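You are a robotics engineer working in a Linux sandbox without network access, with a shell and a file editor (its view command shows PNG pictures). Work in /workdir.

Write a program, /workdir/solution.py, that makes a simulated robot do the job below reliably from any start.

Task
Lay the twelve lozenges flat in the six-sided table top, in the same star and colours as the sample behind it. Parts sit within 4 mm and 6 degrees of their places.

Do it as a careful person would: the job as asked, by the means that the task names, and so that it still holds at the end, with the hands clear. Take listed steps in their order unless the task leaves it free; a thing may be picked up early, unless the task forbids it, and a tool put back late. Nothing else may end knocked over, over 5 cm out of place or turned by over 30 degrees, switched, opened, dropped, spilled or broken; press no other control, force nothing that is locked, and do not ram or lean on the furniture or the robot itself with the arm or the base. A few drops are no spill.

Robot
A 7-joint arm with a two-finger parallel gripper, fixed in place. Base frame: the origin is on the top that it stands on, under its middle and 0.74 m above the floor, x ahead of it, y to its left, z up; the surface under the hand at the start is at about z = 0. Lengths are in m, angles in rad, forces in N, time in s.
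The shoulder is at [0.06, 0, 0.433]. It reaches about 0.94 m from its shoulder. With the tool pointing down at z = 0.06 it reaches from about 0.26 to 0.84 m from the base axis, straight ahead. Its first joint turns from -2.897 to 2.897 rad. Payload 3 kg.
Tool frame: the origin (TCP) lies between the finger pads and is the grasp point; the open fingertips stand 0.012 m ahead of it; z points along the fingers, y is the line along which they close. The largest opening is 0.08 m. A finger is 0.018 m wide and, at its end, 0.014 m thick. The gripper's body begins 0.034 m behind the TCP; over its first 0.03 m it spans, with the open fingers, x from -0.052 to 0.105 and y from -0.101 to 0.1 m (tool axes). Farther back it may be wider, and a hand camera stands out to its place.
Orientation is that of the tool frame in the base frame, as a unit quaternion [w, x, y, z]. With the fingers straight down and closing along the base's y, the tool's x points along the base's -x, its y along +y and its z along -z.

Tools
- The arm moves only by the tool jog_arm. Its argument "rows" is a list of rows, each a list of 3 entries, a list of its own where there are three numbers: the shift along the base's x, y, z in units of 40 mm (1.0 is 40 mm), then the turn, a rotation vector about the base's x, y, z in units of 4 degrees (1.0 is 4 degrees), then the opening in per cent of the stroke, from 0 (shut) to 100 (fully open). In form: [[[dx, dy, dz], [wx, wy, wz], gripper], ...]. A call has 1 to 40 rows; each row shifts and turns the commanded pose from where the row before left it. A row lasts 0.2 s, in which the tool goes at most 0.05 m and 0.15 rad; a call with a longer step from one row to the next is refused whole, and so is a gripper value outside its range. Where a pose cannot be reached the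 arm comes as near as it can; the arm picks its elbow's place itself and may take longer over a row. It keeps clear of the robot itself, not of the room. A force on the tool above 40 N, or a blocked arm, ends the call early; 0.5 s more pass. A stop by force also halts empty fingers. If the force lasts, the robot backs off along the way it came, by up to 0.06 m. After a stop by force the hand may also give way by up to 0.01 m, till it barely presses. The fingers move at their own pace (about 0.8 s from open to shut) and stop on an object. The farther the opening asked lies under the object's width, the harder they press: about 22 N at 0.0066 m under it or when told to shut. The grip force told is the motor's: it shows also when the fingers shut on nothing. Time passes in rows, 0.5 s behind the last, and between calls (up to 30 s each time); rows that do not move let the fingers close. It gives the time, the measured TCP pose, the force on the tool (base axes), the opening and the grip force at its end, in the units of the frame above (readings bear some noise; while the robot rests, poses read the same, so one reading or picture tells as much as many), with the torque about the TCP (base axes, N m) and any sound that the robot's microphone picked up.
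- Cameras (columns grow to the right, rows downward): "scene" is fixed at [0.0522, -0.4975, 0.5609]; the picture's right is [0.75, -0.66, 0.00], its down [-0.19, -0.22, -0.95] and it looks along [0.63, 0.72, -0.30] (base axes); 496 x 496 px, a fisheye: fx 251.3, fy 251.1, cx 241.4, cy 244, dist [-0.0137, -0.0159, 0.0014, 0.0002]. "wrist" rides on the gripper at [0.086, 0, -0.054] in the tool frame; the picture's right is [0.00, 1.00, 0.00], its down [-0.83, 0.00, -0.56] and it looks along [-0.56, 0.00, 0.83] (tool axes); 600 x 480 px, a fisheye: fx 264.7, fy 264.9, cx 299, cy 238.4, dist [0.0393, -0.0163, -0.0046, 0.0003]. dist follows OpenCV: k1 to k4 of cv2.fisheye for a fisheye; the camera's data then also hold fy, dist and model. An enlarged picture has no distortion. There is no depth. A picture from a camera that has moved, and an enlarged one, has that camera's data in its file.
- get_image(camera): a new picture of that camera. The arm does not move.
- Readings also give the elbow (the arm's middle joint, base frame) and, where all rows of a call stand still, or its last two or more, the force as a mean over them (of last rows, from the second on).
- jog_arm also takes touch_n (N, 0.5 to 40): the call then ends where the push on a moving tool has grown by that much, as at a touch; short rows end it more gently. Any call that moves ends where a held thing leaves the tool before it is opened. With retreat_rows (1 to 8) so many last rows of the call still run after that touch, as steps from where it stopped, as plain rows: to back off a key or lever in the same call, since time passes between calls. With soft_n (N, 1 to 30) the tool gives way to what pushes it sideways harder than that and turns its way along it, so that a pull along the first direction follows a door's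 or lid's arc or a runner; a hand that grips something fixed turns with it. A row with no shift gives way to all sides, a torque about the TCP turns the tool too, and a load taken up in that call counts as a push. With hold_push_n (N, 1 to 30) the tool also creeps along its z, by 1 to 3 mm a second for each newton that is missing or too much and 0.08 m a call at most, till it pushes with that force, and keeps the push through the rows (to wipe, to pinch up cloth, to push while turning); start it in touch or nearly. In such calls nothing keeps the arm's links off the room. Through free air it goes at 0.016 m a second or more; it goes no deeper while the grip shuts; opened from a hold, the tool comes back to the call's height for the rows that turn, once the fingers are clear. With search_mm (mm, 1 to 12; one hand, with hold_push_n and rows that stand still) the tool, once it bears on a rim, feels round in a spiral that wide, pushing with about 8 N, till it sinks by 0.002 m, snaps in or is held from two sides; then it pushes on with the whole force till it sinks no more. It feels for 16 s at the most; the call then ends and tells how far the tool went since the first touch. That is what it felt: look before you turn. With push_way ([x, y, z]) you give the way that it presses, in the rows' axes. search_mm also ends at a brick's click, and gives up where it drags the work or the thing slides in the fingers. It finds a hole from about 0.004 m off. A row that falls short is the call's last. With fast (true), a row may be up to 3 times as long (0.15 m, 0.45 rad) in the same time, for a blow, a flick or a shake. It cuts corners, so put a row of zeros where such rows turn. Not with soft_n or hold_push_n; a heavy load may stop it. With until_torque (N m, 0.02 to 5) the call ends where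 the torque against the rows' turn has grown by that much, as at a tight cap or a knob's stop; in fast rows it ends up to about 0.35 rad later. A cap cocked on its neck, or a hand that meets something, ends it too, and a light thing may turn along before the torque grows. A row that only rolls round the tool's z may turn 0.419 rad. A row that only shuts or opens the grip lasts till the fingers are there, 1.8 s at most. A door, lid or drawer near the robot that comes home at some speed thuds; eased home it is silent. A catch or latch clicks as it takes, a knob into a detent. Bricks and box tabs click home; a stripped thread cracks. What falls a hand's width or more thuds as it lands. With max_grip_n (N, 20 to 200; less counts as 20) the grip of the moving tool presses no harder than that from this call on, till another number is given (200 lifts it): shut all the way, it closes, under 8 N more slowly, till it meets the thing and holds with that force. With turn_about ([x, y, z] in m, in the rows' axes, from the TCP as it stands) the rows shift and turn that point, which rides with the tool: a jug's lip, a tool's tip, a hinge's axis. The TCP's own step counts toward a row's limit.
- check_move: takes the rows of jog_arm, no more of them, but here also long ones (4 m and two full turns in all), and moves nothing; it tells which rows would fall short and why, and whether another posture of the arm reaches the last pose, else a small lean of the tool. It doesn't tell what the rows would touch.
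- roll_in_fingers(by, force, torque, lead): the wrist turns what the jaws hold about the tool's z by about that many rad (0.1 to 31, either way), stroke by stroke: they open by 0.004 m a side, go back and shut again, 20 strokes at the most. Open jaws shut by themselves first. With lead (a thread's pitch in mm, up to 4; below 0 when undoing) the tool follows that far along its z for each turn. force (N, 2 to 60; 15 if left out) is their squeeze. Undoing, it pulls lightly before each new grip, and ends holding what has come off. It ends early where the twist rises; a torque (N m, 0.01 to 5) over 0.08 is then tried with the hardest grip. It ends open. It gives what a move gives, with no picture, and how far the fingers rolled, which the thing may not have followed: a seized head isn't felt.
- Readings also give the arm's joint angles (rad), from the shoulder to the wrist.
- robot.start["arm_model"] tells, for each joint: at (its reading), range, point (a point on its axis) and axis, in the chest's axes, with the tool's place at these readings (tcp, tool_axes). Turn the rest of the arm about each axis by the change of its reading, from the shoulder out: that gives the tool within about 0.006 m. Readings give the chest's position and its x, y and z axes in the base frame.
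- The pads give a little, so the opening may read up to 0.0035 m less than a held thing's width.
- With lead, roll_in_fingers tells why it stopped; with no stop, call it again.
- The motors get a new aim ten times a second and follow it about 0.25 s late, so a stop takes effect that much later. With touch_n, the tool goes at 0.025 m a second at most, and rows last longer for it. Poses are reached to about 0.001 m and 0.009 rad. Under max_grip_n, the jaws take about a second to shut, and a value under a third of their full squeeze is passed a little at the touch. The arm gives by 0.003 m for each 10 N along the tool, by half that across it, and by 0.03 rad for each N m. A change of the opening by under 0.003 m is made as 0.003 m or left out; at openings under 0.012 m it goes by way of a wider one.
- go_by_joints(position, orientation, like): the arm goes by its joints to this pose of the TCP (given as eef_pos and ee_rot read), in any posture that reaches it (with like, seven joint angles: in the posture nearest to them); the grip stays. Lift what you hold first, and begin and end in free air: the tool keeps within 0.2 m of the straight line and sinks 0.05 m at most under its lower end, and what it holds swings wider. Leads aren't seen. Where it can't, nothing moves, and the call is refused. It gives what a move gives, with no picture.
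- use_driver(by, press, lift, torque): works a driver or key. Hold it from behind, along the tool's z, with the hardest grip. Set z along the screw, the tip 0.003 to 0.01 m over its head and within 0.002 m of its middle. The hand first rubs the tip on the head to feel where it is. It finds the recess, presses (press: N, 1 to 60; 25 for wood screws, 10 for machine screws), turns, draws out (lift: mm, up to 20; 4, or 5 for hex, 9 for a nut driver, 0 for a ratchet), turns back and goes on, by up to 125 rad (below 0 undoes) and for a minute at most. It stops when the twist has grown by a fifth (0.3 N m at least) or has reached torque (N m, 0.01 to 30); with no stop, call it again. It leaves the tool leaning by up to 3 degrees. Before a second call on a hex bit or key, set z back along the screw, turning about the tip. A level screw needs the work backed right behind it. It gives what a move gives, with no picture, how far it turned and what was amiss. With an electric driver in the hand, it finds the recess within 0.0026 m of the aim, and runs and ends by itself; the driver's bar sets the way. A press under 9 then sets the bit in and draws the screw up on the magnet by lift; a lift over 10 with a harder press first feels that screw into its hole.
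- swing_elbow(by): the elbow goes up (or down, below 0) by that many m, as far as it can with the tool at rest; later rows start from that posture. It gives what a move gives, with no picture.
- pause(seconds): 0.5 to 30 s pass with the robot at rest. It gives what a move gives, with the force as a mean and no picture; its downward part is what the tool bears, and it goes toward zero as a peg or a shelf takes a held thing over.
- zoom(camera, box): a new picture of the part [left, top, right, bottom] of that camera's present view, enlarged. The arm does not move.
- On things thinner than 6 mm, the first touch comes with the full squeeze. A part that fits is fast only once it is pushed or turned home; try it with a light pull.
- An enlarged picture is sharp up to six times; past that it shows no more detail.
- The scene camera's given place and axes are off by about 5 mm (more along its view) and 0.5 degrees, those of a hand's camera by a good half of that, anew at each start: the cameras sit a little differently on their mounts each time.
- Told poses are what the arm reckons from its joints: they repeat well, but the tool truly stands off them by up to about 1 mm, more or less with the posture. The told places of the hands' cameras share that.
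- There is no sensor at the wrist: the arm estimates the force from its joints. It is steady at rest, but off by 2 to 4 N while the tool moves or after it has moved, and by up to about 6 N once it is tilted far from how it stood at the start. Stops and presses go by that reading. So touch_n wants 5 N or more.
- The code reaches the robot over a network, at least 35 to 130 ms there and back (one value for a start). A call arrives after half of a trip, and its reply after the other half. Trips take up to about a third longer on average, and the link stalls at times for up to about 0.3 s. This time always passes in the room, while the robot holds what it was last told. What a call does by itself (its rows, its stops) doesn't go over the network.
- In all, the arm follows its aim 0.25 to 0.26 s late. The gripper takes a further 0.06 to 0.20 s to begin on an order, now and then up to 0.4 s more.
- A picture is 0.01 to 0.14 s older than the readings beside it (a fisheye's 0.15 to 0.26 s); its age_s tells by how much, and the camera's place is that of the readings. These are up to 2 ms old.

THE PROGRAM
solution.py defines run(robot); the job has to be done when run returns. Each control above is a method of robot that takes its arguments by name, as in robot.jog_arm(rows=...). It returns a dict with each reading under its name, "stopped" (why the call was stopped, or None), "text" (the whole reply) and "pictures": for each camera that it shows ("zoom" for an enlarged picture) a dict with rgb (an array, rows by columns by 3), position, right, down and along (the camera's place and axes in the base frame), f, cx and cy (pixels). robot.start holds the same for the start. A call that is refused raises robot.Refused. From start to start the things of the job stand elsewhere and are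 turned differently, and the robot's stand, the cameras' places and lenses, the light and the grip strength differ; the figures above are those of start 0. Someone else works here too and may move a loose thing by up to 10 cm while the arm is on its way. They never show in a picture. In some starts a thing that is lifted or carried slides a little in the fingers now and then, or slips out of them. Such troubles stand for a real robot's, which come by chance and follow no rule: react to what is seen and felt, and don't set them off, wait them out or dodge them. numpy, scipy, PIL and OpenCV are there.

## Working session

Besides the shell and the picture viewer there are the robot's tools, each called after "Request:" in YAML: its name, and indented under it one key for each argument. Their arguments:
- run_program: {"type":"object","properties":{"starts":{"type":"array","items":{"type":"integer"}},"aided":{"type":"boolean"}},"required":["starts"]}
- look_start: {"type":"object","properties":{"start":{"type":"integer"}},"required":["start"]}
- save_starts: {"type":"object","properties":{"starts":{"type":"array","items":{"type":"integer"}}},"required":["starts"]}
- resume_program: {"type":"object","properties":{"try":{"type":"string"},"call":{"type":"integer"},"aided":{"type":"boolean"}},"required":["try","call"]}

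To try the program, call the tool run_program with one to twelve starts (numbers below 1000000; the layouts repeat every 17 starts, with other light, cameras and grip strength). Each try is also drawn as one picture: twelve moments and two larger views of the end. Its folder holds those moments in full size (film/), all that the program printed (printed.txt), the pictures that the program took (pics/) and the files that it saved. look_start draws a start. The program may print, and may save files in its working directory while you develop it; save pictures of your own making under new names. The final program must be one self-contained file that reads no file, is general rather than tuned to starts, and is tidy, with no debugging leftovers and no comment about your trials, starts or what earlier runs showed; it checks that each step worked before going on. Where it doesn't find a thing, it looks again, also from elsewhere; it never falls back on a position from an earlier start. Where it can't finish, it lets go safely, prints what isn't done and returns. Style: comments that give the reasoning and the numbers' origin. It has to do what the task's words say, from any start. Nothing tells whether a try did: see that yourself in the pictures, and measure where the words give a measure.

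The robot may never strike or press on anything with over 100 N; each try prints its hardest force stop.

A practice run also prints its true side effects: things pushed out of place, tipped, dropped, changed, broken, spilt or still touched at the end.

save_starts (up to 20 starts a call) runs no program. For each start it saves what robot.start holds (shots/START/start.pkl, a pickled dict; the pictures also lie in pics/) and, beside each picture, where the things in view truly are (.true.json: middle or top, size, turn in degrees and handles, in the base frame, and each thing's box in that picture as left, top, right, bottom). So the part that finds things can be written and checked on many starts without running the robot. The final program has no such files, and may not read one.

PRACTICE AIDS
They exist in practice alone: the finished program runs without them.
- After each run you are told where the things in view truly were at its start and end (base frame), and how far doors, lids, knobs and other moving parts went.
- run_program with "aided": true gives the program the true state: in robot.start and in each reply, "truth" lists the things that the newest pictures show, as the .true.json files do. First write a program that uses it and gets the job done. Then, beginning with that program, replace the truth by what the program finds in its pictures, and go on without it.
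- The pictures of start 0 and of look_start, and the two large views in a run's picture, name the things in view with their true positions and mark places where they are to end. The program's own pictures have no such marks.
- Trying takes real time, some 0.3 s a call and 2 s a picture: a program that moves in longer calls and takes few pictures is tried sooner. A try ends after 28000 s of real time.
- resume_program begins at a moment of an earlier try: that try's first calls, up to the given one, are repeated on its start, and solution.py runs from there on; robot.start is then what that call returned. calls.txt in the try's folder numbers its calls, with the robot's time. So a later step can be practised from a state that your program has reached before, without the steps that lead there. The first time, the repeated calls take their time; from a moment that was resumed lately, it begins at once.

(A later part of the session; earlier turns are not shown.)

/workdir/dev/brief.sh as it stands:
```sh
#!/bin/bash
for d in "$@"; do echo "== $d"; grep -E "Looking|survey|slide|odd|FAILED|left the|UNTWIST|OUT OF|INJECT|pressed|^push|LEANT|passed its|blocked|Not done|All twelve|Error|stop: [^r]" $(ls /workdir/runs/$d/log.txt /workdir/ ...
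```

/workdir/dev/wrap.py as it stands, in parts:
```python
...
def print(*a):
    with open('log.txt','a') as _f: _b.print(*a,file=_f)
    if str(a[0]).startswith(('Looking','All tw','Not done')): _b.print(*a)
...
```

Request:
run_program:
  starts: [52,53,54,55,56,57,58,59,60,61,62,63]

```text
start 52: the program ran to its end; ended at 398 s after 332 calls; force stops 0; side effects: none; picture: runs/028_start52/film.png
truly, at the start (base frame, m): maple lozenge middle [0.242, 0.345, 0.009], turned -88.0 degrees; maple lozenge middle [0.35, -0.15, 0.009], turned -25.0 degrees; maple lozenge middle [0.589, 0.404, 0.009], turned -135.0 degrees; maple lozenge middle [0.244, -0.334, 0.009], turned -103.0 degrees; maple lozenge middle [0.468, 0.379, 0.009], turned -85.0 degrees; maple lozenge middle [0.35, -0.285, 0.009], turned -8.0 degrees; walnut lozenge middle [0.35, 0.35, 0.009], turned -25.0 degrees; cherry lozenge middle [0.456, -0.165, 0.009], turned -97.0 degrees; walnut lozenge middle [0.22, -0.186, 0.009], turned -95.0 degrees; cherry lozenge middle [0.359, 0.514, 0.009], turned -35.0 degrees; walnut lozenge middle [0.56, -0.193, 0.009], turned -68.0 degrees; cherry lozenge middle [0.115, 0.382, 0.009], turned -112.0 degrees; sample middle [0.648, 0.067, 0.144], turned -76.0 degrees; table top middle [0.355, 0.1, 0.01], turned -90.0 degrees
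truly, at the end (base frame, m): maple lozenge middle [0.273, 0.146, 0.017], turned -120.0 degrees; maple lozenge middle [0.354, 0.194, 0.017], turned 0.0 degrees; maple lozenge middle [0.435, 0.147, 0.017], turned 120.0 degrees; maple lozenge middle [0.273, 0.053, 0.017], turned -60.0 degrees; maple lozenge middle [0.435, 0.053, 0.017], turned -120.0 degrees; maple lozenge middle [0.354, 0.006, 0.017], turned 0.0 degrees; walnut lozenge middle [0.38, 0.147, 0.017], turned -120.0 degrees; cherry lozenge middle [0.327, 0.147, 0.017], turned -60.0 degrees; walnut lozenge middle [0.3, 0.1, 0.017], turned 1.0 degrees; cherry lozenge middle [0.407, 0.101, 0.017], turned 0.0 degrees; walnut lozenge middle [0.381, 0.054, 0.017], turned -61.0 degrees; cherry lozenge middle [0.327, 0.053, 0.017], turned -119.0 degrees; table top middle [0.354, 0.1, 0.01], turned -90.0 degrees; sample middle [0.648, 0.067, 0.144], turned -76.0 degrees
All twelve lozenges lie in their places.

start 53: the program ran to its end; ended at 449 s after 366 calls; force stops 0; side effects: none; picture: runs/028_start53/film.png
truly, at the start (base frame, m): maple lozenge middle [0.143, 0.381, 0.009], turned -74.0 degrees; maple lozenge middle [0.35, 0.0, 0.009], turned -25.0 degrees; maple lozenge middle [0.519, 0.663, 0.009], turned -119.0 degrees; maple lozenge middle [0.218, -0.172, 0.009], turned -105.0 degrees; maple lozenge middle [0.457, 0.512, 0.009], turned -105.0 degrees; maple lozenge middle [0.346, -0.108, 0.009], turned -1.0 degrees; walnut lozenge middle [0.316, 0.508, 0.009], turned -25.0 degrees; cherry lozenge middle [0.455, -0.012, 0.009], turned -93.0 degrees; walnut lozenge middle [0.204, -0.001, 0.009], turned -115.0 degrees; cherry lozenge middle [0.387, 0.672, 0.009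], turned 4.0 degrees; walnut lozenge middle [0.557, -0.032, 0.009], turned -99.0 degrees; cherry lozenge middle [0.129, 0.55, 0.009], turned -135.0 degrees; table top middle [0.355, 0.25, 0.01], turned -90.0 degrees; sample middle [0.633, 0.342, 0.144], turned -96.0 degrees
truly, at the end (base frame, m): maple lozenge middle [0.274, 0.203, 0.017], turned -60.0 degrees; maple lozenge middle [0.355, 0.156, 0.017], turned 0.0 degrees; maple lozenge middle [0.436, 0.296, 0.017], turned -60.0 degrees; maple lozenge middle [0.355, 0.343, 0.017], turned 0.0 degrees; maple lozenge middle [0.274, 0.296, 0.017], turned -120.0 degrees; maple lozenge middle [0.435, 0.203, 0.017], turned 60.0 degrees; walnut lozenge middle [0.301, 0.249, 0.017], turned 0.0 degrees; cherry lozenge middle [0.327, 0.296, 0.017], turned -60.0 degrees; walnut lozenge middle [0.382, 0.296, 0.017], turned -119.0 degrees; cherry lozenge middle [0.409, 0.25, 0.017], turned 1.0 degrees; walnut lozenge middle [0.381, 0.204, 0.017], turned -60.0 degrees; cherry lozenge middle [0.328, 0.203, 0.017], turned -120.0 degrees; table top middle [0.355, 0.25, 0.01], turned -90.0 degrees; sample middle [0.633, 0.342, 0.144], turned -96.0 degrees
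All twelve lozenges lie in their places.

start 54: the program ran to its end; ended at 506 s after 403 calls; force stops 0; side effects: none; picture: runs/028_start54/film.png
truly, at the start (base frame, m): maple lozenge middle [0.156, 0.297, 0.009], turned -79.0 degrees; maple lozenge middle [0.35, -0.2, 0.009], turned -25.0 degrees; maple lozenge middle [0.507, 0.44, 0.009], turned -112.0 degrees; maple lozenge middle [0.159, -0.342, 0.009], turned -129.0 degrees; maple lozenge middle [0.462, 0.291, 0.009], turned -110.0 degrees; maple lozenge middle [0.334, -0.341, 0.009], turned -34.0 degrees; walnut lozenge middle [0.33, 0.302, 0.009], turned -14.0 degrees; cherry lozenge middle [0.46, -0.218, 0.009], turned -91.0 degrees; walnut lozenge middle [0.203, -0.2, 0.009], turned -88.0 degrees; cherry lozenge middle [0.385, 0.469, 0.009], turned 99.0 degrees; walnut lozenge middle [0.552, -0.209, 0.009], turned -99.0 degrees; cherry lozenge middle [0.183, 0.446, 0.009], turned -130.0 degrees
truly, at the end (base frame, m): maple lozenge middle [0.435, 0.097, 0.017], turned 120.0 degrees; maple lozenge middle [0.354, 0.144, 0.017], turned 0.0 degrees; maple lozenge middle [0.273, 0.097, 0.017], turned -120.0 degrees; maple lozenge middle [0.273, 0.004, 0.017], turned -60.0 degrees; maple lozenge middle [0.354, -0.043, 0.017], turned 180.0 degrees; maple lozenge middle [0.435, 0.004, 0.017], turned 60.0 degrees; walnut lozenge middle [0.299, 0.05, 0.017], turned 0.0 degrees; cherry lozenge middle [0.408, 0.051, 0.017], turned 0.0 degrees; walnut lozenge middle [0.38, 0.098, 0.017], turned 60.0 degrees; cherry lozenge middle [0.326, 0.003, 0.017], turned 60.0 degrees; walnut lozenge middle [0.381, 0.004, 0.017], turned -60.0 degrees; cherry lozenge middle [0.326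, 0.097, 0.017], turned 119.0 degrees; sample middle [0.635, 0.144, 0.144], turned -90.0 degrees; table top middle [0.354, 0.05, 0.01], turned -90.0 degrees
Looking again: the lozenge did not go into its gap.
All twelve lozenges lie in their places.

start 55: the program ran to its end; ended at 385 s after 326 calls; force stops 0; side effects: none; picture: runs/028_start55/film.png
truly, at the start (base frame, m): maple lozenge middle [0.223, 0.296, 0.009], turned -74.0 degrees; maple lozenge middle [0.35, -0.2, 0.009], turned -25.0 degrees; maple lozenge middle [0.587, 0.367, 0.009], turned -112.0 degrees; maple lozenge middle [0.131, -0.326, 0.009], turned -98.0 degrees; maple lozenge middle [0.472, 0.296, 0.009], turned -81.0 degrees; maple lozenge middle [0.284, -0.331, 0.009], turned -17.0 degrees; walnut lozenge middle [0.344, 0.317, 0.009], turned -9.0 degrees; cherry lozenge middle [0.483, -0.188, 0.009], turned -91.0 degrees; walnut lozenge middle [0.225, -0.188, 0.009], turned -63.0 degrees; cherry lozenge middle [0.381, 0.48, 0.009], turned -44.0 degrees; walnut lozenge middle [0.427, -0.387, 0.009], turned -62.0 degrees; cherry lozenge middle [0.245, 0.46, 0.009], turned -90.0 degrees; sample middle [0.627, -0.011, 0.144], turned -88.0 degrees; table top middle [0.355, 0.05, 0.01], turned -90.0 degrees
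truly, at the end (base frame, m): maple lozenge middle [0.436, 0.004, 0.017], turned -120.0 degrees; maple lozenge middle [0.354, 0.144, 0.017], turned 0.0 degrees; maple lozenge middle [0.354, -0.043, 0.017], turned -180.0 degrees; maple lozenge middle [0.274, 0.003, 0.017], turned -60.0 degrees; maple lozenge middle [0.435, 0.097, 0.017], turned -60.0 degrees; maple lozenge middle [0.273, 0.097, 0.017], turned 60.0 degrees; walnut lozenge middle [0.381, 0.004, 0.017], turned -61.0 degrees; cherry lozenge middle [0.408, 0.051, 0.017], turned -180.0 degrees; walnut lozenge middle [0.381, 0.097, 0.017], turned 59.0 degrees; cherry lozenge middle [0.326, 0.097, 0.017], turned -60.0 degrees; walnut lozenge middle [0.301, 0.05, 0.017], turned 0.0 degrees; cherry lozenge middle [0.327, 0.003, 0.017], turned -120.0 degrees; sample middle [0.627, -0.011, 0.144], turned -88.0 degrees; table top middle [0.354, 0.05, 0.01], turned -90.0 degrees
All twelve lozenges lie in their places.

start 56: the program ran to its end; ended at 397 s after 332 calls; force stops 0; side effects: none; picture: runs/028_start56/film.png
truly, at the start (base frame, m): maple lozenge middle [0.215, 0.195, 0.009], turned -49.0 degrees; maple lozenge middle [0.35, -0.281, 0.009], turned 7.0 degrees; maple lozenge middle [0.524, 0.355, 0.009], turned -101.0 degrees; maple lozenge middle [0.138, -0.424, 0.009], turned -122.0 degrees; maple lozenge middle [0.492, 0.213, 0.009], turned -93.0 degrees; maple lozenge middle [0.338, -0.454, 0.009], turned -9.0 degrees; walnut lozenge middle [0.38, 0.204, 0.009], turned -28.0 degrees; cherry lozenge middle [0.454, -0.312, 0.009], turned -93.0 degrees; walnut lozenge middle [0.214, -0.286, 0.009], turned -102.0 degrees; cherry lozenge middle [0.385, 0.352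, 0.009], turned -41.0 degrees; walnut lozenge middle [0.569, -0.39, 0.009], turned -85.0 degrees; cherry lozenge middle [0.172, 0.355, 0.009], turned -97.0 degrees; sample middle [0.665, -0.101, 0.144], turned -97.0 degrees; table top middle [0.355, -0.05, 0.01], turned -90.0 degrees
truly, at the end (base frame, m): maple lozenge middle [0.435, -0.097, 0.017], turned 60.0 degrees; maple lozenge middle [0.354, -0.144, 0.017], turned 0.0 degrees; maple lozenge middle [0.273, -0.003, 0.017], turned -120.0 degrees; maple lozenge middle [0.273, -0.097, 0.017], turned -60.0 degrees; maple lozenge middle [0.435, -0.003, 0.017], turned -60.0 degrees; maple lozenge middle [0.354, 0.043, 0.017], turned 0.0 degrees; walnut lozenge middle [0.38, -0.096, 0.017], turned -60.0 degrees; cherry lozenge middle [0.327, -0.004, 0.017], turned -60.0 degrees; walnut lozenge middle [0.3, -0.05, 0.017], turned 0.0 degrees; cherry lozenge middle [0.407, -0.05, 0.017], turned 180.0 degrees; walnut lozenge middle [0.38, -0.004, 0.017], turned -120.0 degrees; cherry lozenge middle [0.327, -0.096, 0.017], turned -120.0 degrees; table top middle [0.354, -0.05, 0.01], turned -90.0 degrees; sample middle [0.665, -0.101, 0.144], turned -97.0 degrees
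All twelve lozenges lie in their places.

start 57: the program ran to its end; ended at 475 s after 400 calls; force stops 0; side effects: none; picture: runs/028_start57/film.png
truly, at the start (base frame, m): maple lozenge middle [0.209, 0.293, 0.009], turned -49.0 degrees; maple lozenge middle [0.35, -0.2, 0.009], turned -25.0 degrees; maple lozenge middle [0.591, 0.406, 0.009], turned -85.0 degrees; maple lozenge middle [0.146, -0.319, 0.009], turned -81.0 degrees; maple lozenge middle [0.463, 0.295, 0.009], turned -109.0 degrees; maple lozenge middle [0.273, -0.34, 0.009], turned -6.0 degrees; walnut lozenge middle [0.35, 0.3, 0.009], turned -25.0 degrees; cherry lozenge middle [0.469, -0.238, 0.009], turned -67.0 degrees; walnut lozenge middle [0.143, -0.172, 0.009], turned -67.0 degrees; cherry lozenge middle [0.397, 0.442, 0.009], turned -44.0 degrees; walnut lozenge middle [0.573, -0.341, 0.009], turned -91.0 degrees; cherry lozenge middle [0.155, 0.448, 0.009], turned 95.0 degrees; sample middle [0.631, 0.058, 0.144], turned -94.0 degrees; table top middle [0.355, 0.05, 0.01], turned -90.0 degrees
truly, at the end (base frame, m): maple lozenge middle [0.435, 0.097, 0.017], turned -60.0 degrees; maple lozenge middle [0.353, -0.043, 0.017], turned 0.0 degrees; maple lozenge middle [0.434, 0.003, 0.017], turned -120.0 degrees; maple lozenge middle [0.273, 0.003, 0.017], turned -60.0 degrees; maple lozenge middle [0.273, 0.097, 0.017], turned -120.0 degrees; maple lozenge middle [0.354, 0.144, 0.017], turned 0.0 degrees; walnut lozenge middle [0.38, 0.003, 0.017], turned -60.0 degrees; cherry lozenge middle [0.327, 0.097, 0.017], turned -60.0 degrees; walnut lozenge middle [0.381, 0.097, 0.017], turned -119.0 degrees; cherry lozenge middle [0.408, 0.049,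 0.017], turned -180.0 degrees; walnut lozenge middle [0.3, 0.05, 0.017], turned 0.0 degrees; cherry lozenge middle [0.326, 0.004, 0.017], turned 61.0 degrees; sample middle [0.631, 0.058, 0.144], turned -94.0 degrees; table top middle [0.354, 0.05, 0.01], turned -90.0 degrees
Looking again: the move was cut short.
All twelve lozenges lie in their places.

start 58: the program ran to its end; ended at 545 s after 421 calls; force stops 0; side effects: none; picture: runs/028_start58/film.png
truly, at the start (base frame, m): maple lozenge middle [0.23, 0.239, 0.009], turned -61.0 degrees; maple lozenge middle [0.35, -0.25, 0.009], turned -25.0 degrees; maple lozenge middle [0.522, 0.415, 0.009], turned -144.0 degrees; maple lozenge middle [0.172, -0.397, 0.009], turned -77.0 degrees; maple lozenge middle [0.46, 0.251, 0.009], turned -115.0 degrees; maple lozenge middle [0.326, -0.409, 0.009], turned 26.0 degrees; walnut lozenge middle [0.35, 0.25, 0.009], turned -25.0 degrees; cherry lozenge middle [0.462, -0.236, 0.009], turned -95.0 degrees; walnut lozenge middle [0.202, -0.241, 0.009], turned -78.0 degrees; cherry lozenge middle [0.369, 0.433, 0.009], turned -20.0 degrees; walnut lozenge middle [0.551, -0.249, 0.009], turned -84.0 degrees; cherry lozenge middle [0.145, 0.396, 0.009], turned -135.0 degrees; sample middle [0.644, 0.061, 0.144], turned -91.0 degrees; table top middle [0.355, 0.0, 0.01], turned -90.0 degrees
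truly, at the end (base frame, m): maple lozenge middle [0.354, -0.093, 0.017], turned -180.0 degrees; maple lozenge middle [0.354, 0.094, 0.017], turned 0.0 degrees; maple lozenge middle [0.274, -0.047, 0.017], turned 120.0 degrees; maple lozenge middle [0.273, 0.046, 0.017], turned 60.0 degrees; maple lozenge middle [0.435, -0.047, 0.017], turned -120.0 degrees; maple lozenge middle [0.435, 0.047, 0.017], turned 120.0 degrees; walnut lozenge middle [0.38, 0.047, 0.017], turned -120.0 degrees; cherry lozenge middle [0.327, -0.047, 0.017], turned -120.0 degrees; walnut lozenge middle [0.3, 0.0, 0.017], turned 0.0 degrees; cherry lozenge middle [0.407, 0.0, 0.017], turned 0.0 degrees; walnut lozenge middle [0.381, -0.046, 0.017], turned -60.0 degrees; cherry lozenge middle [0.327, 0.047, 0.017], turned 120.0 degrees; sample middle [0.644, 0.061, 0.144], turned -91.0 degrees; table top middle [0.354, 0.0, 0.01], turned -90.0 degrees
Looking again: a lozenge is not where it was expected.
Looking again: the fingers do not hold a lozenge.
All twelve lozenges lie in their places.

start 59: the program ran to its end; ended at 507 s after 415 calls; force stops 0; side effects: none; picture: runs/028_start59/film.png
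truly, at the start (base frame, m): maple lozenge middle [0.241, 0.35, 0.009], turned -75.0 degrees; maple lozenge middle [0.351, -0.148, 0.009], turned -18.0 degrees; maple lozenge middle [0.584, 0.475, 0.009], turned 161.0 degrees; maple lozenge middle [0.208, -0.318, 0.009], turned -130.0 degrees; maple lozenge middle [0.508, 0.342, 0.009], turned -113.0 degrees; maple lozenge middle [0.344, -0.255, 0.009], turned 5.0 degrees; walnut lozenge middle [0.358, 0.349, 0.009], turned -30.0 degrees; cherry lozenge middle [0.456, -0.17, 0.009], turned -93.0 degrees; walnut lozenge middle [0.191, -0.163, 0.009], turned -77.0 degrees; cherry lozenge middle [0.403, 0.508, 0.009], turned -66.0 degrees; walnut lozenge middle [0.449, -0.313, 0.009], turned -89.0 degrees; cherry lozenge middle [0.239, 0.492, 0.009], turned -121.0 degrees
truly, at the end (base frame, m): maple lozenge middle [0.354, 0.007, 0.017], turned -180.0 degrees; maple lozenge middle [0.435, 0.147, 0.017], turned 120.0 degrees; maple lozenge middle [0.354, 0.194, 0.017], turned 180.0 degrees; maple lozenge middle [0.273, 0.054, 0.017], turned -60.0 degrees; maple lozenge middle [0.273, 0.147, 0.017], turned -120.0 degrees; maple lozenge middle [0.435, 0.054, 0.017], turned 60.0 degrees; walnut lozenge middle [0.381, 0.053, 0.017], turned -60.0 degrees; cherry lozenge middle [0.407, 0.101, 0.017], turned 0.0 degrees; walnut lozenge middle [0.381, 0.147, 0.017], turned -120.0 degrees; cherry lozenge middle [0.327, 0.053, 0.017], turned -120.0 degrees; walnut lozenge middle [0.3, 0.1, 0.017], turned 0.0 degrees; cherry lozenge middle [0.326, 0.147, 0.017], turned 120.0 degrees; table top middle [0.354, 0.1, 0.01], turned -90.0 degrees; sample middle [0.629, 0.036, 0.144], turned -99.0 degrees
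Looking again: the move was cut short.
All twelve lozenges lie in their places.

start 60: the program ran to its end; ended at 395 s after 331 calls; force stops 0; side effects: none; picture: runs/028_start60/film.png
truly, at the start (base frame, m): maple lozenge middle [0.213, 0.195, 0.009], turned -39.0 degrees; maple lozenge middle [0.344, -0.287, 0.009], turned -97.0 degrees; maple lozenge middle [0.494, 0.365, 0.009], turned -119.0 degrees; maple lozenge middle [0.125, -0.431, 0.009], turned -93.0 degrees; maple lozenge middle [0.49, 0.201, 0.009], turned -93.0 degrees; maple lozenge middle [0.3, -0.445, 0.009], turned -26.0 degrees; walnut lozenge middle [0.375, 0.182, 0.009], turned -28.0 degrees; cherry lozenge middle [0.496, -0.26, 0.009], turned 175.0 degrees; walnut lozenge middle [0.129, -0.219, 0.009], turned -93.0 degrees; cherry lozenge middle [0.365, 0.381, 0.009], turned 5.0 degrees; walnut lozenge middle [0.457, -0.405, 0.009], turned -51.0 degrees; cherry lozenge middle [0.199, 0.346, 0.009], turned -134.0 degrees; table top middle [0.355, -0.05, 0.01], turned -90.0 degrees
truly, at the end (base frame, m): maple lozenge middle [0.436, -0.096, 0.017], turned 60.0 degrees; maple lozenge middle [0.355, 0.044, 0.017], turned 0.0 degrees; maple lozenge middle [0.354, -0.143, 0.017], turned 180.0 degrees; maple lozenge middle [0.274, -0.096, 0.017], turned -60.0 degrees; maple lozenge middle [0.435, -0.002, 0.017], turned -60.0 degrees; maple lozenge middle [0.274, -0.003, 0.017], turned 60.0 degrees; walnut lozenge middle [0.381, -0.003, 0.017], turned -120.0 degrees; cherry lozenge middle [0.328, -0.095, 0.017], turned -120.0 degrees; walnut lozenge middle [0.381, -0.097, 0.017], turned -60.0 degrees; cherry lozenge middle [0.409, -0.05, 0.017],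 turned 0.0 degrees; walnut lozenge middle [0.3, -0.049, 0.017], turned 0.0 degrees; cherry lozenge middle [0.327, -0.003, 0.017], turned 119.0 degrees; table top middle [0.355, -0.05, 0.01], turned -90.0 degrees; sample middle [0.678, -0.123, 0.144], turned -90.0 degrees
All twelve lozenges lie in their places.

start 61: the program ran to its end; ended at 410 s after 366 calls; force stops 0; side effects: none; picture: runs/028_start61/film.png
truly, at the start (base frame, m): maple lozenge middle [0.184, 0.396, 0.009], turned -80.0 degrees; maple lozenge middle [0.35, -0.1, 0.009], turned -25.0 degrees; maple lozenge middle [0.52, 0.566, 0.009], turned -113.0 degrees; maple lozenge middle [0.215, -0.26, 0.009], turned -98.0 degrees; maple lozenge middle [0.569, 0.338, 0.009], turned -125.0 degrees; maple lozenge middle [0.325, -0.257, 0.009], turned -3.0 degrees; walnut lozenge middle [0.341, 0.389, 0.009], turned -6.0 degrees; cherry lozenge middle [0.48, -0.091, 0.009], turned -82.0 degrees; walnut lozenge middle [0.193, -0.102, 0.009], turned -120.0 degrees; cherry lozenge middle [0.348, 0.497, 0.009], turned 3.0 degrees; walnut lozenge middle [0.562, -0.236, 0.009], turned -108.0 degrees; cherry lozenge middle [0.183, 0.525, 0.009], turned -92.0 degrees; table top middle [0.355, 0.15, 0.01], turned -90.0 degrees; sample middle [0.664, 0.035, 0.144], turned -100.0 degrees
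truly, at the end (base frame, m): maple lozenge middle [0.273, 0.197, 0.017], turned -120.0 degrees; maple lozenge middle [0.354, 0.056, 0.017], turned 0.0 degrees; maple lozenge middle [0.354, 0.244, 0.017], turned 180.0 degrees; maple lozenge middle [0.273, 0.103, 0.017], turned -60.0 degrees; maple lozenge middle [0.434, 0.103, 0.017], turned -120.0 degrees; maple lozenge middle [0.435, 0.196, 0.017], turned 120.0 degrees; walnut lozenge middle [0.3, 0.15, 0.017], turned 0.0 degrees; cherry lozenge middle [0.408, 0.149, 0.017], turned 180.0 degrees; walnut lozenge middle [0.38, 0.197, 0.017], turned -120.0 degrees; cherry lozenge middle [0.326, 0.197, 0.017], turned -60.0 degrees; walnut lozenge middle [0.38, 0.103, 0.017], turned -60.0 degrees; cherry lozenge middle [0.327, 0.104, 0.017], turned -119.0 degrees; table top middle [0.354, 0.15, 0.01], turned -90.0 degrees; sample middle [0.664, 0.035, 0.144], turned -100.0 degrees
All twelve lozenges lie in their places.

start 62: the program ran to its end; ended at 459 s after 370 calls; force stops 0; side effects: none; picture: runs/028_start62/film.png
truly, at the start (base frame, m): maple lozenge middle [0.229, 0.346, 0.009], turned -61.0 degrees; maple lozenge middle [0.35, -0.15, 0.009], turned -25.0 degrees; maple lozenge middle [0.558, 0.489, 0.009], turned -145.0 degrees; maple lozenge middle [0.198, -0.306, 0.009], turned -117.0 degrees; maple lozenge middle [0.463, 0.343, 0.009], turned -92.0 degrees; maple lozenge middle [0.327, -0.302, 0.009], turned -13.0 degrees; walnut lozenge middle [0.353, 0.35, 0.009], turned -18.0 degrees; cherry lozenge middle [0.457, -0.183, 0.009], turned -92.0 degrees; walnut lozenge middle [0.196, -0.149, 0.009], turned -93.0 degrees; cherry lozenge middle [0.367, 0.48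, 0.009], turned -16.0 degrees; walnut lozenge middle [0.553, -0.213, 0.009], turned -76.0 degrees; cherry lozenge middle [0.116, 0.423, 0.009], turned -96.0 degrees; sample middle [0.657, 0.207, 0.144], turned -89.0 degrees
truly, at the end (base frame, m): maple lozenge middle [0.435, 0.053, 0.017], turned -120.0 degrees; maple lozenge middle [0.435, 0.147, 0.017], turned -60.0 degrees; maple lozenge middle [0.274, 0.053, 0.017], turned 120.0 degrees; maple lozenge middle [0.354, 0.193, 0.017], turned 0.0 degrees; maple lozenge middle [0.354, 0.007, 0.017], turned 180.0 degrees; maple lozenge middle [0.273, 0.146, 0.017], turned 60.0 degrees; walnut lozenge middle [0.381, 0.053, 0.017], turned -60.0 degrees; cherry lozenge middle [0.326, 0.146, 0.017], turned -60.0 degrees; walnut lozenge middle [0.38, 0.146, 0.017], turned -120.0 degrees; cherry lozenge middle [0.408, 0.099, 0.017], turned 0.0 degrees; walnut lozenge middle [0.3, 0.1, 0.017], turned 0.0 degrees; cherry lozenge middle [0.327, 0.053, 0.017], turned -120.0 degrees; table top middle [0.354, 0.1, 0.01], turned -90.0 degrees; sample middle [0.657, 0.207, 0.144], turned -89.0 degrees
All twelve lozenges lie in their places.

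start 63: the program ran to its end; ended at 522 s after 420 calls; force stops 0; side effects: none; picture: runs/028_start63/film.png
truly, at the start (base frame, m): maple lozenge middle [0.164, 0.3, 0.009], turned -40.0 degrees; maple lozenge middle [0.351, -0.193, 0.009], turned -18.0 degrees; maple lozenge middle [0.451, 0.471, 0.009], turned -87.0 degrees; maple lozenge middle [0.132, -0.325, 0.009], turned -129.0 degrees; maple lozenge middle [0.554, 0.25, 0.009], turned -86.0 degrees; maple lozenge middle [0.307, -0.322, 0.009], turned 6.0 degrees; walnut lozenge middle [0.405, 0.327, 0.009], turned -17.0 degrees; cherry lozenge middle [0.483, -0.204, 0.009], turned -68.0 degrees; walnut lozenge middle [0.191, -0.187, 0.009], turned -89.0 degrees; cherry lozenge middle [0.35, 0.449, 0.009], turned -3.0 degrees; walnut lozenge middle [0.443, -0.368, 0.009], turned -106.0 degrees; cherry lozenge middle [0.151, 0.433, 0.009], turned -83.0 degrees; sample middle [0.665, -0.062, 0.144], turned -99.0 degrees; table top middle [0.355, 0.05, 0.01], turned -90.0 degrees
truly, at the end (base frame, m): maple lozenge middle [0.435, 0.097, 0.017], turned -60.0 degrees; maple lozenge middle [0.354, -0.043, 0.017], turned 0.0 degrees; maple lozenge middle [0.274, 0.097, 0.017], turned -120.0 degrees; maple lozenge middle [0.273, 0.003, 0.017], turned -60.0 degrees; maple lozenge middle [0.435, 0.004, 0.017], turned -120.0 degrees; maple lozenge middle [0.354, 0.143, 0.017], turned 0.0 degrees; walnut lozenge middle [0.3, 0.05, 0.017], turned 0.0 degrees; cherry lozenge middle [0.327, 0.097, 0.017], turned -60.0 degrees; walnut lozenge middle [0.381, 0.097, 0.017], turned 60.0 degrees; cherry lozenge middle [0.409, 0.051, 0.017], turned 0.0 degrees; walnut lozenge middle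 [0.381, 0.003, 0.017], turned -60.0 degrees; cherry lozenge middle [0.328, 0.003, 0.017], turned -120.0 degrees; table top middle [0.354, 0.05, 0.01], turned -90.0 degrees; sample middle [0.665, -0.062, 0.144], turned -99.0 degrees
Looking again: the move was cut short.
Looking again: the fingers do not hold a lozenge.
All twelve lozenges lie in their places.
```

```bash
cd /workdir; dev/brief.sh $(cd runs; ls -d 028*) | grep -v "^survey 0 pics 0-10\|All twelve\|pressed" | cut -c1-120; grep -B22 -A3 "did not go into" runs/028_start54/log.txt | cut -c1-170
```

```text
== 028_start52
survey 0 pics 73-83 call 329 t=387 pieces 12 [6, 3, 3] open 0 minsup 0.93
== 028_start53
survey 0 pics 79-89 call 362 t=437 pieces 12 [6, 3, 3] open 0 minsup 0.92
== 028_start54
Looking again: the lozenge did not go into its gap.
survey 0 pics 74-84 call 346 t=418 pieces 12 [3, 3, 6] open 1 minsup 0.94
survey 0 pics 90-100 call 399 t=494 pieces 12 [6, 3, 3] open 0 minsup 0.95
== 028_start55
survey 0 pics 71-81 call 323 t=374 pieces 12 [6, 3, 3] open 0 minsup 0.92
== 028_start56
survey 0 pics 71-81 call 328 t=385 pieces 12 [6, 3, 3] open 0 minsup 0.90
== 028_start57
     [call 264] stop: row 7: the held thing left the tool;  [0.3847, 0.2176, 0.0701] [-0.5, -0.7, 0.6] 0.0 [0.63, 0.53, 
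Looking again: the move was cut short.
survey 0 pics 63-73 call 294 t=344 pieces 12 [6, 3, 3] open 2 minsup 0.91
survey 0 pics 88-98 call 396 t=464 pieces 12 [6, 3, 3] open 0 minsup 0.94
== 028_start58
Looking again: a lozenge is not where it was expected.
survey 0 pics 17-27 call 87 t=125 pieces 12 [6, 3, 3] open 11 minsup 0.91
     [call 97] stop: row 3: the held thing left the tool;  [0.3579, -0.2611, 0.0701] [-1.5, 0.6, -0.4] 0.0 [-0.78, 0.53,
    held #28 FAILED w 0.0 sup [[1.0, 1.0]]
Looking again: the fingers do not hold a lozenge.
survey 1 pics 29-39 call 127 t=186 pieces 12 [6, 3, 3] open 11 minsup 0.93
survey 0 pics 99-109 call 417 t=533 pieces 12 [3, 3, 6] open 0 minsup 0.90
== 028_start59
     [call 64] stop: row 6: the held thing left the tool;  [0.3497, 0.2041, 0.0702] [1.3, -2.1, 1.0] 0.0 [0.63, 0.52, 0.
Looking again: the move was cut short.
survey 0 pics 18-28 call 95 t=128 pieces 12 [6, 3, 3] open 11 minsup 0.81
   odd piece wood 0 [409.6, 280.1, 27.1] yaw 63.5 tilt 25.8 sup 1.00 
slide by 1.5 tilt 0 call 270
slide by 3.1 tilt 0 call 303
survey 0 pics 92-102 call 411 t=496 pieces 12 [6, 3, 3] open 0 minsup 0.94
== 028_start60
survey 0 pics 71-81 call 327 t=383 pieces 12 [3, 3, 6] open 0 minsup 0.92
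== 028_start61
slide by 2.1 tilt 0 call 183
survey 0 pics 77-87 call 362 t=398 pieces 12 [6, 3, 3] open 0 minsup 0.80
== 028_start62
slide by 3.6 tilt 0 call 50
survey 0 pics 68-78 call 313 t=372 pieces 12 [6, 3, 3] open 1 minsup 0.93
survey 0 pics 84-94 call 366 t=447 pieces 12 [6, 3, 3] open 0 minsup 0.96
== 028_start63
     [call 41] stop: row 8: the held thing left the tool;  [0.3293, -0.2105, 0.07] [0.2, 0.0, 0.2] 0.0 [-0.68, 0.52, 0.1
Looking again: the move was cut short.
survey 0 pics 13-23 call 71 t=104 pieces 12 [6, 3, 3] open 12 minsup 0.98
     [call 194] stop: row 3: the held thing left the tool;  [0.1632, 0.2997, 0.0695] [0.2, 0.2, 0.4] 0.0298 [1.38, 0.53,
    held #49 FAILED w 0.0298 sup [[1.0, 1.0]]
Looking again: the fingers do not hold a lozenge.
survey 0 pics 50-60 call 225 t=287 pieces 12 [6, 3, 3] open 7 minsup 0.93
survey 0 pics 97-107 call 416 t=510 pieces 12 [6, 3, 3] open 0 minsup 0.93
    held #62 w 52.2 change [-0.9, -0.1, 0.7] [-0.0, -0.0, -0.0] sup [[0.8, 0.95]] tilt 0.3  
  lay cell 7 off 0.0 room 1.0 call 264
     swing [-1.37, 0.53, 0.36, 2.97, 0.32, -0.29, 0.7] [-1.37, 0.53, 0.36, 2.97, 0.32, -0.29, 0.7]
    held #63 w 52.2 change [0.1, -0.1, -0.2] [-0.1, 0.4, 0.1] sup [[1.0, 1.0]] tilt 0.4  anchor [1.6, -0.1, 0.2, -0.8, 0.8, 0.1]
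    held #64 w 52.2 change [0.4, -0.1, 0.1] [0.0, -0.6, 0.0] sup [[1.0, 1.0]] tilt 0.8  anchor [1.5, -0.1, 0.3, 0.5, -0.5, -2.2]
      release miss [-0.3, -0.3, 0.3, 0.9, -0.9, 4.6] z 40.5
    recheck #65 [0.7, 1.1, 0.1] yaw 0.8 sup [[1.0, 1.0]]  anchor [0.9, -0.2, -0.7, 1.2, -0.0, -1.5] j [0.48, -0.05, 2.74]
take wood 0 r 0.456 az -29 roll -33 lean -0 tips [0.0, 0.0, -10.0] call 278 t=326 checks 63
    recheck #66 [-0.5, 0.3, 0.1] yaw 0.3 sup [[1.0, 1.0]]   j [0.59, -0.07, 2.43]
    held #67 w 52.2 change [-0.7, -0.2, 0.4] [0.0, 1.1, -0.1] sup [[1.0, 1.0]] tilt 1.0  
  lay cell 6 off 0.0 room 0.3 call 286
    held #68 w 52.2 change [-0.2, -0.2, 0.2] [0.0, 0.2, -0.2] sup [[1.0, 1.0]] tilt 0.4  anchor [1.7, -0.3, -0.2, 0.5, -1.2, -0.3]
    held #69 w 52.2 change [0.9, 0.0, -0.4] [0.0, -0.2, -0.1] sup [[1.0, 1.0]] tilt 0.4  anchor [1.6, -0.4, -0.1, -0.5, -2.3, 0.1]
     [call 293] stop: row 4: the force on the tool changed by as much a [0.4071, 0.051, 0.042] [0.0, -0.6, 0.2] 0.0522 [0.15, 0.63, -0.04, 2.7, -0.13, -0.21, -0.26]
    held #70 w 52.2 change [-0.2, 0.0, -0.0] [0.1, 0.2, -0.0] sup [[1.0, 1.0]] tilt 0.4  anchor [1.7, -0.5, -0.1, -0.4, -1.0, -0.2]
     [call 297] stop: row 4: the force on the tool changed by as much a [0.4071, 0.0516, 0.0426] [0.4, 0.2, -0.1] 0.0522 [0.14, 0.63, -0.03, 2.71, -0.14, -0.22, -0.26]
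    held #71 w 52.2 change [0.5, 0.0, -0.1] [0.0, -0.2, -0.1] sup [[1.0, 1.0]] tilt 0.4  anchor [1.8, -0.5, -0.2, -0.2, -1.8, -0.3]
     [call 301] stop: row 4: the force on the tool changed by as much a [0.4068, 0.0513, 0.0419] [0.3, -1.3, -0.8] 0.0522 [0.14, 0.63, -0.03, 2.7, -0.14, -0.2, -0.26]
    held #72 w 52.2 change [0.2, 0.0, -0.1] [0.0, 0.0, -0.0] sup [[1.0, 1.0]] tilt 0.2  anchor [1.8, -0.3, 0.0, -0.9, -0.9, -0.7]
     [call 305] stop: row 4: the force on the tool changed by as much a [0.4078, 0.0507, 0.0414] [-1.0, 0.9, 0.7] 0.0522 [0.14, 0.63, -0.03, 2.7, -0.14, -0.21, -0.26]
    held #73 w 52.2 change [-0.7, -0.0, 0.1] [0.0, 0.4, 0.0] sup [[1.0, 1.0]] tilt 0.4  anchor [1.4, -0.4, -0.3, 0.3, -1.3, -0.6]
     [call 309] stop: row 4: the force on the tool changed by as much a [0.4079, 0.0503, 0.042] [1.2, 0.7, 0.9] 0.0522 [0.12, 0.63, -0.02, 2.7, -0.14, -0.22, -0.26]
Looking again: the lozenge did not go into its gap.
     [call 315] stop: row 31: the force on the tool changed by as much  [0.5071, -0.2142, 0.0196] [1.4, 1.4, 0.9] 0.0522 [-0.4, 0.78, -0.02, 2.24, 0.12, 0.11, -0.02]
      release miss [1.0, -0.0, 4.6, -3.2, -4.3, 0.8] z 19.6
survey 0 pics 74-84 call 346 t=418 pieces 12 [3, 3, 6] kinds 222222010101 open 1 minsup 0.94 tray [353.7, 49.8] 0.08 mount [0.5, -3.1, 0.2, 2.3, 2.1, -5.7] real 48
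```

```bash
cd /workdir; sed -n '2,16p' runs/028_start62/log.txt | cut -c1-170; grep -B8 -A14 "pics 68-78" runs/028_start62/log.txt | cut -c1-170;  grep -B8 "not where" runs/028_start58/log.txt | cut -c1-170
```

```text
take wood 0 r 0.699 az 45 roll 20 lean 11 tips [0.0, 0.0, -8.1] call 31 t=40 checks 7
    recheck #11 [0.3, 0.9, 0.0] yaw 0.5 sup [[1.0, 1.0]]   j [1.16, 0.07, 1.15]
    held #12 w 52.2 change [-0.4, 0.2, 0.4] [0.1, 0.2, 0.0] sup [[1.0, 1.0]] tilt 0.2  
  lay cell 3 off 0.0 room 3.1 call 39
    held #13 w 52.2 change [-0.0, 0.0, 0.5] [-0.0, -0.9, 0.0] sup [[1.0, 1.0]] tilt 0.9  anchor [0.4, -0.2, 1.5, 0.2, 5.8, 0.6]
    held #14 w 52.2 change [0.0, -0.0, -0.0] [-0.0, -0.0, 0.0] sup [[1.0, 1.0]] tilt 0.2  anchor [0.4, -0.3, 1.4, 1.4, 4.0, 0.7]
      release miss [0.8, -0.0, -0.2, 3.9, -1.5, -4.9] z 34.4
    recheck #15 [3.3, 1.4, 0.1] yaw -1.8 sup [[1.0, 1.0]]  anchor [0.7, -0.2, 1.4, 0.7, 4.7, 2.3] j [0.5, 0.33, 3.0]
slide by 3.6 tilt 0 call 50
     swing [-0.22, 0.5, 0.33, 3.0, 0.15, -0.17, 0.46] [-0.22, 0.5, 0.33, 3.0, 0.15, -0.16, 0.46]
    recheck #16 [-0.6, 0.8, 0.0] yaw 0.5 sup [[1.0, 1.0]]  anchor [0.6, 0.3, 1.4, -2.3, 1.6, 1.9] j [0.49, -0.11, 3.0]
     [call 59] stop: row 6: the force on the tool changed by as much a [0.2855, 0.0603, 0.038] [0.2, -1.4, 2.4] 0.0 [0.37, 0.65, -0.1, 2.94, -0.1, -0.35, -0.12]
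      pressed: wanted [-4.0, -3.0] went [-2.0, -2.0, -0.1] force [1.1, 3.0, 8.1]
    recheck #17 [1.5, 0.6, 0.0] yaw -0.2 sup [[1.0, 1.0]]  anchor [0.9, 0.6, 1.2, -2.6, 3.5, 0.5] j [0.51, -0.11, 3.0]
take wood 0 r 0.404 az -49 roll 6 lean 6 tips [0.0, 0.0, -9.1] call 66 t=91 checks 15
take wood 2 r 0.204 az -48 roll 165 lean 12 tips [0.0, 0.0, -8.1] call 264 t=304 checks 60
    recheck #63 [0.6, -1.1, -0.1] yaw 0.2 sup [[1.0, 1.0]]   j [0.5, -0.15, 2.87]
    held #64 w 52.2 change [-2.1, 0.2, 0.8] [0.1, 0.3, -0.0] sup [[1.0, 1.0]] tilt 0.5  
  lay cell 7 off 0.0 room 0.5 call 272
    held #65 w 52.2 change [-0.2, -0.1, 0.3] [0.0, -0.1, -0.0] sup [[1.0, 1.0]] tilt 0.4  anchor [1.4, 0.3, 0.9, 2.6, 3.3, 1.7]
    held #66 w 52.2 change [0.1, -0.0, -0.0] [0.0, 0.0, -0.0] sup [[1.0, 1.0]] tilt 0.3  anchor [1.2, 0.2, 0.8, 0.0, 1.8, 0.3]
      release miss [-0.4, -0.8, 0.1, 1.5, 1.9, 0.8] z 40.5
    recheck #67 [-0.1, -1.1, 0.1] yaw -1.1 sup [[1.0, 1.0]]  anchor [0.9, 0.2, 1.0, 2.5, 2.4, 1.5] j [0.6, 0.01, 2.68]
survey 0 pics 68-78 call 313 t=372 pieces 12 [6, 3, 3] kinds 000000212121 open 1 minsup 0.93 tray [354.4, 99.7] -0.15 mount [0.7, -1.3, -7.0, -0.9, -5.4, -0.7] real 52
   cells 0:1.5/-0.1 1:0.5/0.1 2:0.3/-0.1 3:0.6/-0.4 4:0.9/-0.2 5:1.0/-0.2 7:1.3/-0.6 8:1.5/-0.5 9:1.7/-0.0 10:1.1/0.1 11:0.6/-0.2
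take wood 2 r 0.570 az 57 roll -43 lean -0 tips [0.0, 0.0, -10.0] call 315 t=372 checks 70
     swing [-0.26, 0.14, 0.55, 2.74, -0.15, 0.54, 0.1] [-0.26, 0.14, 0.55, 2.74, -0.15, 0.54, 0.1]
    recheck #79 [0.6, 0.4, 0.0] yaw -0.7 sup [[1.0, 1.0]]   j [0.79, 0.33, 2.02]
    held #80 w 52.4 change [0.0, 0.2, 0.9] [0.0, 0.6, -0.0] sup [[1.0, 1.0]] tilt 0.8  
  lay cell 6 off 0.0 room 0.6 call 324
     swing [0.63, 0.79, 0.32, 2.03, -0.57, 0.41, 1.16] [0.72, 0.77, 0.24, 2.04, -0.44, 0.38, 1.08]
    held #81 w 52.4 change [0.0, -0.1, 0.0] [0.0, -0.1, -0.0] sup [[1.0, 1.0]] tilt 0.3  anchor [-0.5, -0.3, 1.2, 2.2, -0.1, -0.8]
    held #82 w 52.4 change [0.4, 0.0, -0.2] [0.1, 0.1, -0.0] sup [[1.0, 1.0]] tilt 0.3  anchor [-0.5, -0.5, 1.3, 1.2, 0.3, -0.4]
      release miss [-0.1, -0.0, -0.2, 1.3, -0.7, -1.9] z 38.2
    recheck #83 [1.4, 0.5, 0.1] yaw -1.3 sup [[0.6, 0.9]]  anchor [-0.5, -0.4, 1.0, 0.3, -0.0, 0.5] j [0.54, -0.1, 2.64]
     swing [-0.35, 0.29, 0.54, 2.68, -0.36, 0.49, 0.26] [-0.35, 0.29, 0.54, 2.68, -0.36, 0.49, 0.26]
survey 0 pics 84-94 call 366 t=447 pieces 12 [6, 3, 3] kinds 000000212121 open 0 minsup 0.96 tray [354.5, 99.8] -0.06 mount [0.5, -1.9, -7.7, -2.3, -4.8, -2.0] real 56
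   cells 0:1.3/-0.1 1:0.6/0.2 2:0.4/-0.1 3:0.6/-0.3 4:0.9/-0.2 5:0.7/0.1 6:0.4/0.7 7:1.0/-0.6 8:1.0/0.5 9:1.7/-0.0 10:1.1/0.1 11:0.7/-0.0
  lay cell 3 off 0.0 room 3.1 call 39
     swing [0.48, 0.96, 0.32, 1.61, -0.47, 0.85, -0.11] [0.59, 0.93, 0.18, 1.62, -0.32, 0.82, -0.2]
    held #13 w 52.2 change [0.1, -0.2, -0.1] [-0.0, -0.4, 0.1] sup [[0.8, 0.95]] tilt 0.5  anchor [0.4, -0.2, 0.3, -0.8, 2.8, 2.3]
    held #14 w 52.2 change [0.1, 0.0, 0.0] [-0.0, -0.1, 0.0] sup [[1.0, 1.0]] tilt 0.2  anchor [0.3, 0.1, 0.3, -0.2, 4.1, -1.1]
      release miss [0.3, -0.4, -0.3, -1.9, 2.4, 0.0] z 35.2
    recheck #15 [2.9, 0.3, 0.1] yaw -1.0 sup [[1.0, 1.0]]  anchor [0.8, 0.5, 0.3, -0.1, 2.2, -0.7] j [0.45, 0.07, 2.99]
take wood 2 r 0.475 az 32 roll 2 lean 12 tips [0.0, 0.0, -8.1] call 54 t=78 checks 12
    recheck #16 [0.0, 0.0, 0.0] yaw 0.0 sup [[0.0, 0.0]]   j [0.65, 0.12, 2.21]
Looking again: a lozenge is not where it was expected.
```

```bash
cd /workdir; head -1 runs/028_start62/log.txt; cat > dev/lays.py <<'EOF'
import re,sys,glob,numpy as np
R=[]
for a in sys.argv[1:]:
  for f in sorted(glob.glob(f'/workdir/runs/{a}*/log.txt')):
    t=open(f).read().split('\ntake ')
    for b in t[1:]:
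        m=re.search(r'lay cell (\d+) off 0.0 room ([-\d.]+).*?release miss (\[.*?\]) z ([\d.]+).*?recheck #\d+ (\[.*?\]) yaw ([-\d.]+)',b,re.S)
        if not m or 'Looking' in b[:m.end()]: continue
        tips=eval(re.search(r'tips (\[.*?\])',b).group(1))
        R.append((f.split('/')[-2],int(m[1]),float(m[2]),tips[2],float(m[4]),eval(m[5]),float(m[6]),eval(m[3])))
import collections
G=collections.defaultdict(list)
for r in R: G[(r[1],r[3])].append(r)
for k in sorted(G):
    e=np.array([r[5][:2] for r in G[k]]);print(k,len(e),'mean',e.mean(0).round(1),'sd',e.std(0).round(1),'max %.1f'%np.linalg.norm(e,axis=1).max(),'z %.1f'%np.mean([r[4] for r in G[k]]))
EOF
python dev/lays.py 028; echo; python dev/lays.py 022 | head -12
```

```text
survey 0 pics 0-10 call 28 t=40 pieces 12 [6, 3, 3] kinds 000000221212 open 12 minsup 0.99 tray [355.1, 99.9] -0.02 mount [0.8, -1.5, -7.1, -1.5, -4.9, -1.3] real 89
(0, -10.0) 10 mean [-0.6 -0.3] sd [0.5 0.3] max 1.5 z 33.8
(0, -9.1) 2 mean [-0.6  0.1] sd [0.1 0.1] max 0.7 z 34.8
(1, -10.0) 11 mean [ 0.1 -0.6] sd [0.3 0.4] max 1.5 z 33.8
(1, -9.1) 1 mean [ 0.1 -0.2] sd [0. 0.] max 0.2 z 36.0
(2, -10.0) 2 mean [1.2 0.3] sd [0.1 0.1] max 1.4 z 34.6
(2, -9.1) 7 mean [ 1.1 -0.4] sd [0.3 0.2] max 1.7 z 34.6
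(2, -8.1) 3 mean [ 1.  -0.2] sd [0.1 0.1] max 1.1 z 35.6
(3, -10.0) 1 mean [0.8 0.4] sd [0. 0.] max 0.9 z 35.2
(3, -9.1) 3 mean [0.8 0.1] sd [0.3 0. ] max 1.3 z 35.0
(3, -8.1) 8 mean [1.6 0.4] sd [0.9 0.4] max 3.6 z 35.2
(4, -10.0) 12 mean [-0.1  0.8] sd [0.5 0.6] max 2.2 z 34.0
(5, -10.0) 10 mean [-0.6  0.2] sd [0.4 0.3] max 1.6 z 34.3
(5, -9.1) 1 mean [-0.5  0.5] sd [0. 0.] max 0.7 z 34.1
(5, -8.1) 1 mean [-0.5  0. ] sd [0. 0.] max 0.5 z 35.8
(6, -10.0) 11 mean [0.5 0.2] sd [0.6 0.5] max 1.6 z 39.2
(6, -9.1) 1 mean [-0.2 -0.7] sd [0. 0.] max 0.7 z 40.3
(7, -10.0) 7 mean [0.5 0.3] sd [0.5 0.8] max 1.6 z 38.9
(7, -9.1) 2 mean [0.6 1.1] sd [0. 0.] max 1.3 z 40.1
(7, -8.1) 3 mean [ 0.6 -0.3] sd [0.6 1. ] max 1.6 z 41.1
(8, -10.0) 12 mean [0.2 0.1] sd [0.9 0.6] max 3.1 z 39.0
(9, -10.0) 2 mean [0.8 0.1] sd [0.4 0.2] max 1.2 z 39.3
(9, -9.1) 10 mean [-0.3  0.4] sd [0.8 0.3] max 1.4 z 39.4
(10, -10.0) 12 mean [0.1 0.1] sd [0.3 0.5] max 1.0 z 39.0
(11, -10.0) 11 mean [0.1 0.1] sd [0.6 1. ] max 2.4 z 39.3
(11, -8.1) 1 mean [ 0.9 -1.6] sd [0. 0.] max 1.8 z 39.8

(0, -10.0) 9 mean [-0.5 -0.7] sd [0.4 0.5] max 1.8 z 33.3
(1, -10.0) 11 mean [ 0.1 -1.3] sd [0.6 0.8] max 3.1 z 33.0
(2, -10.0) 6 mean [ 1.2 -0.4] sd [0.8 0.4] max 2.8 z 33.4
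(2, -9.1) 4 mean [ 1.1 -0.7] sd [0.4 0.4] max 1.8 z 34.4
(3, -10.0) 2 mean [1.3 0.1] sd [0.4 0. ] max 1.7 z 33.7
(3, -9.1) 8 mean [0.8 0.3] sd [0.4 0.3] max 1.6 z 34.6
(3, -8.1) 1 mean [1.8 0.3] sd [0. 0.] max 1.8 z 34.9
(4, -10.0) 11 mean [0.  0.5] sd [0.2 0.3] max 1.1 z 33.4
(5, -10.0) 10 mean [-0.8  0.5] sd [0.5 0.6] max 2.4 z 33.3
(5, -8.1) 1 mean [-1.5  0.2] sd [0. 0.] max 1.5 z 34.2
(6, -10.0) 8 mean [0.1 0.2] sd [0.4 0.3] max 0.9 z 38.5
(6, -9.1) 1 mean [0.4 0.1] sd [0. 0.] max 0.4 z 39.6
```

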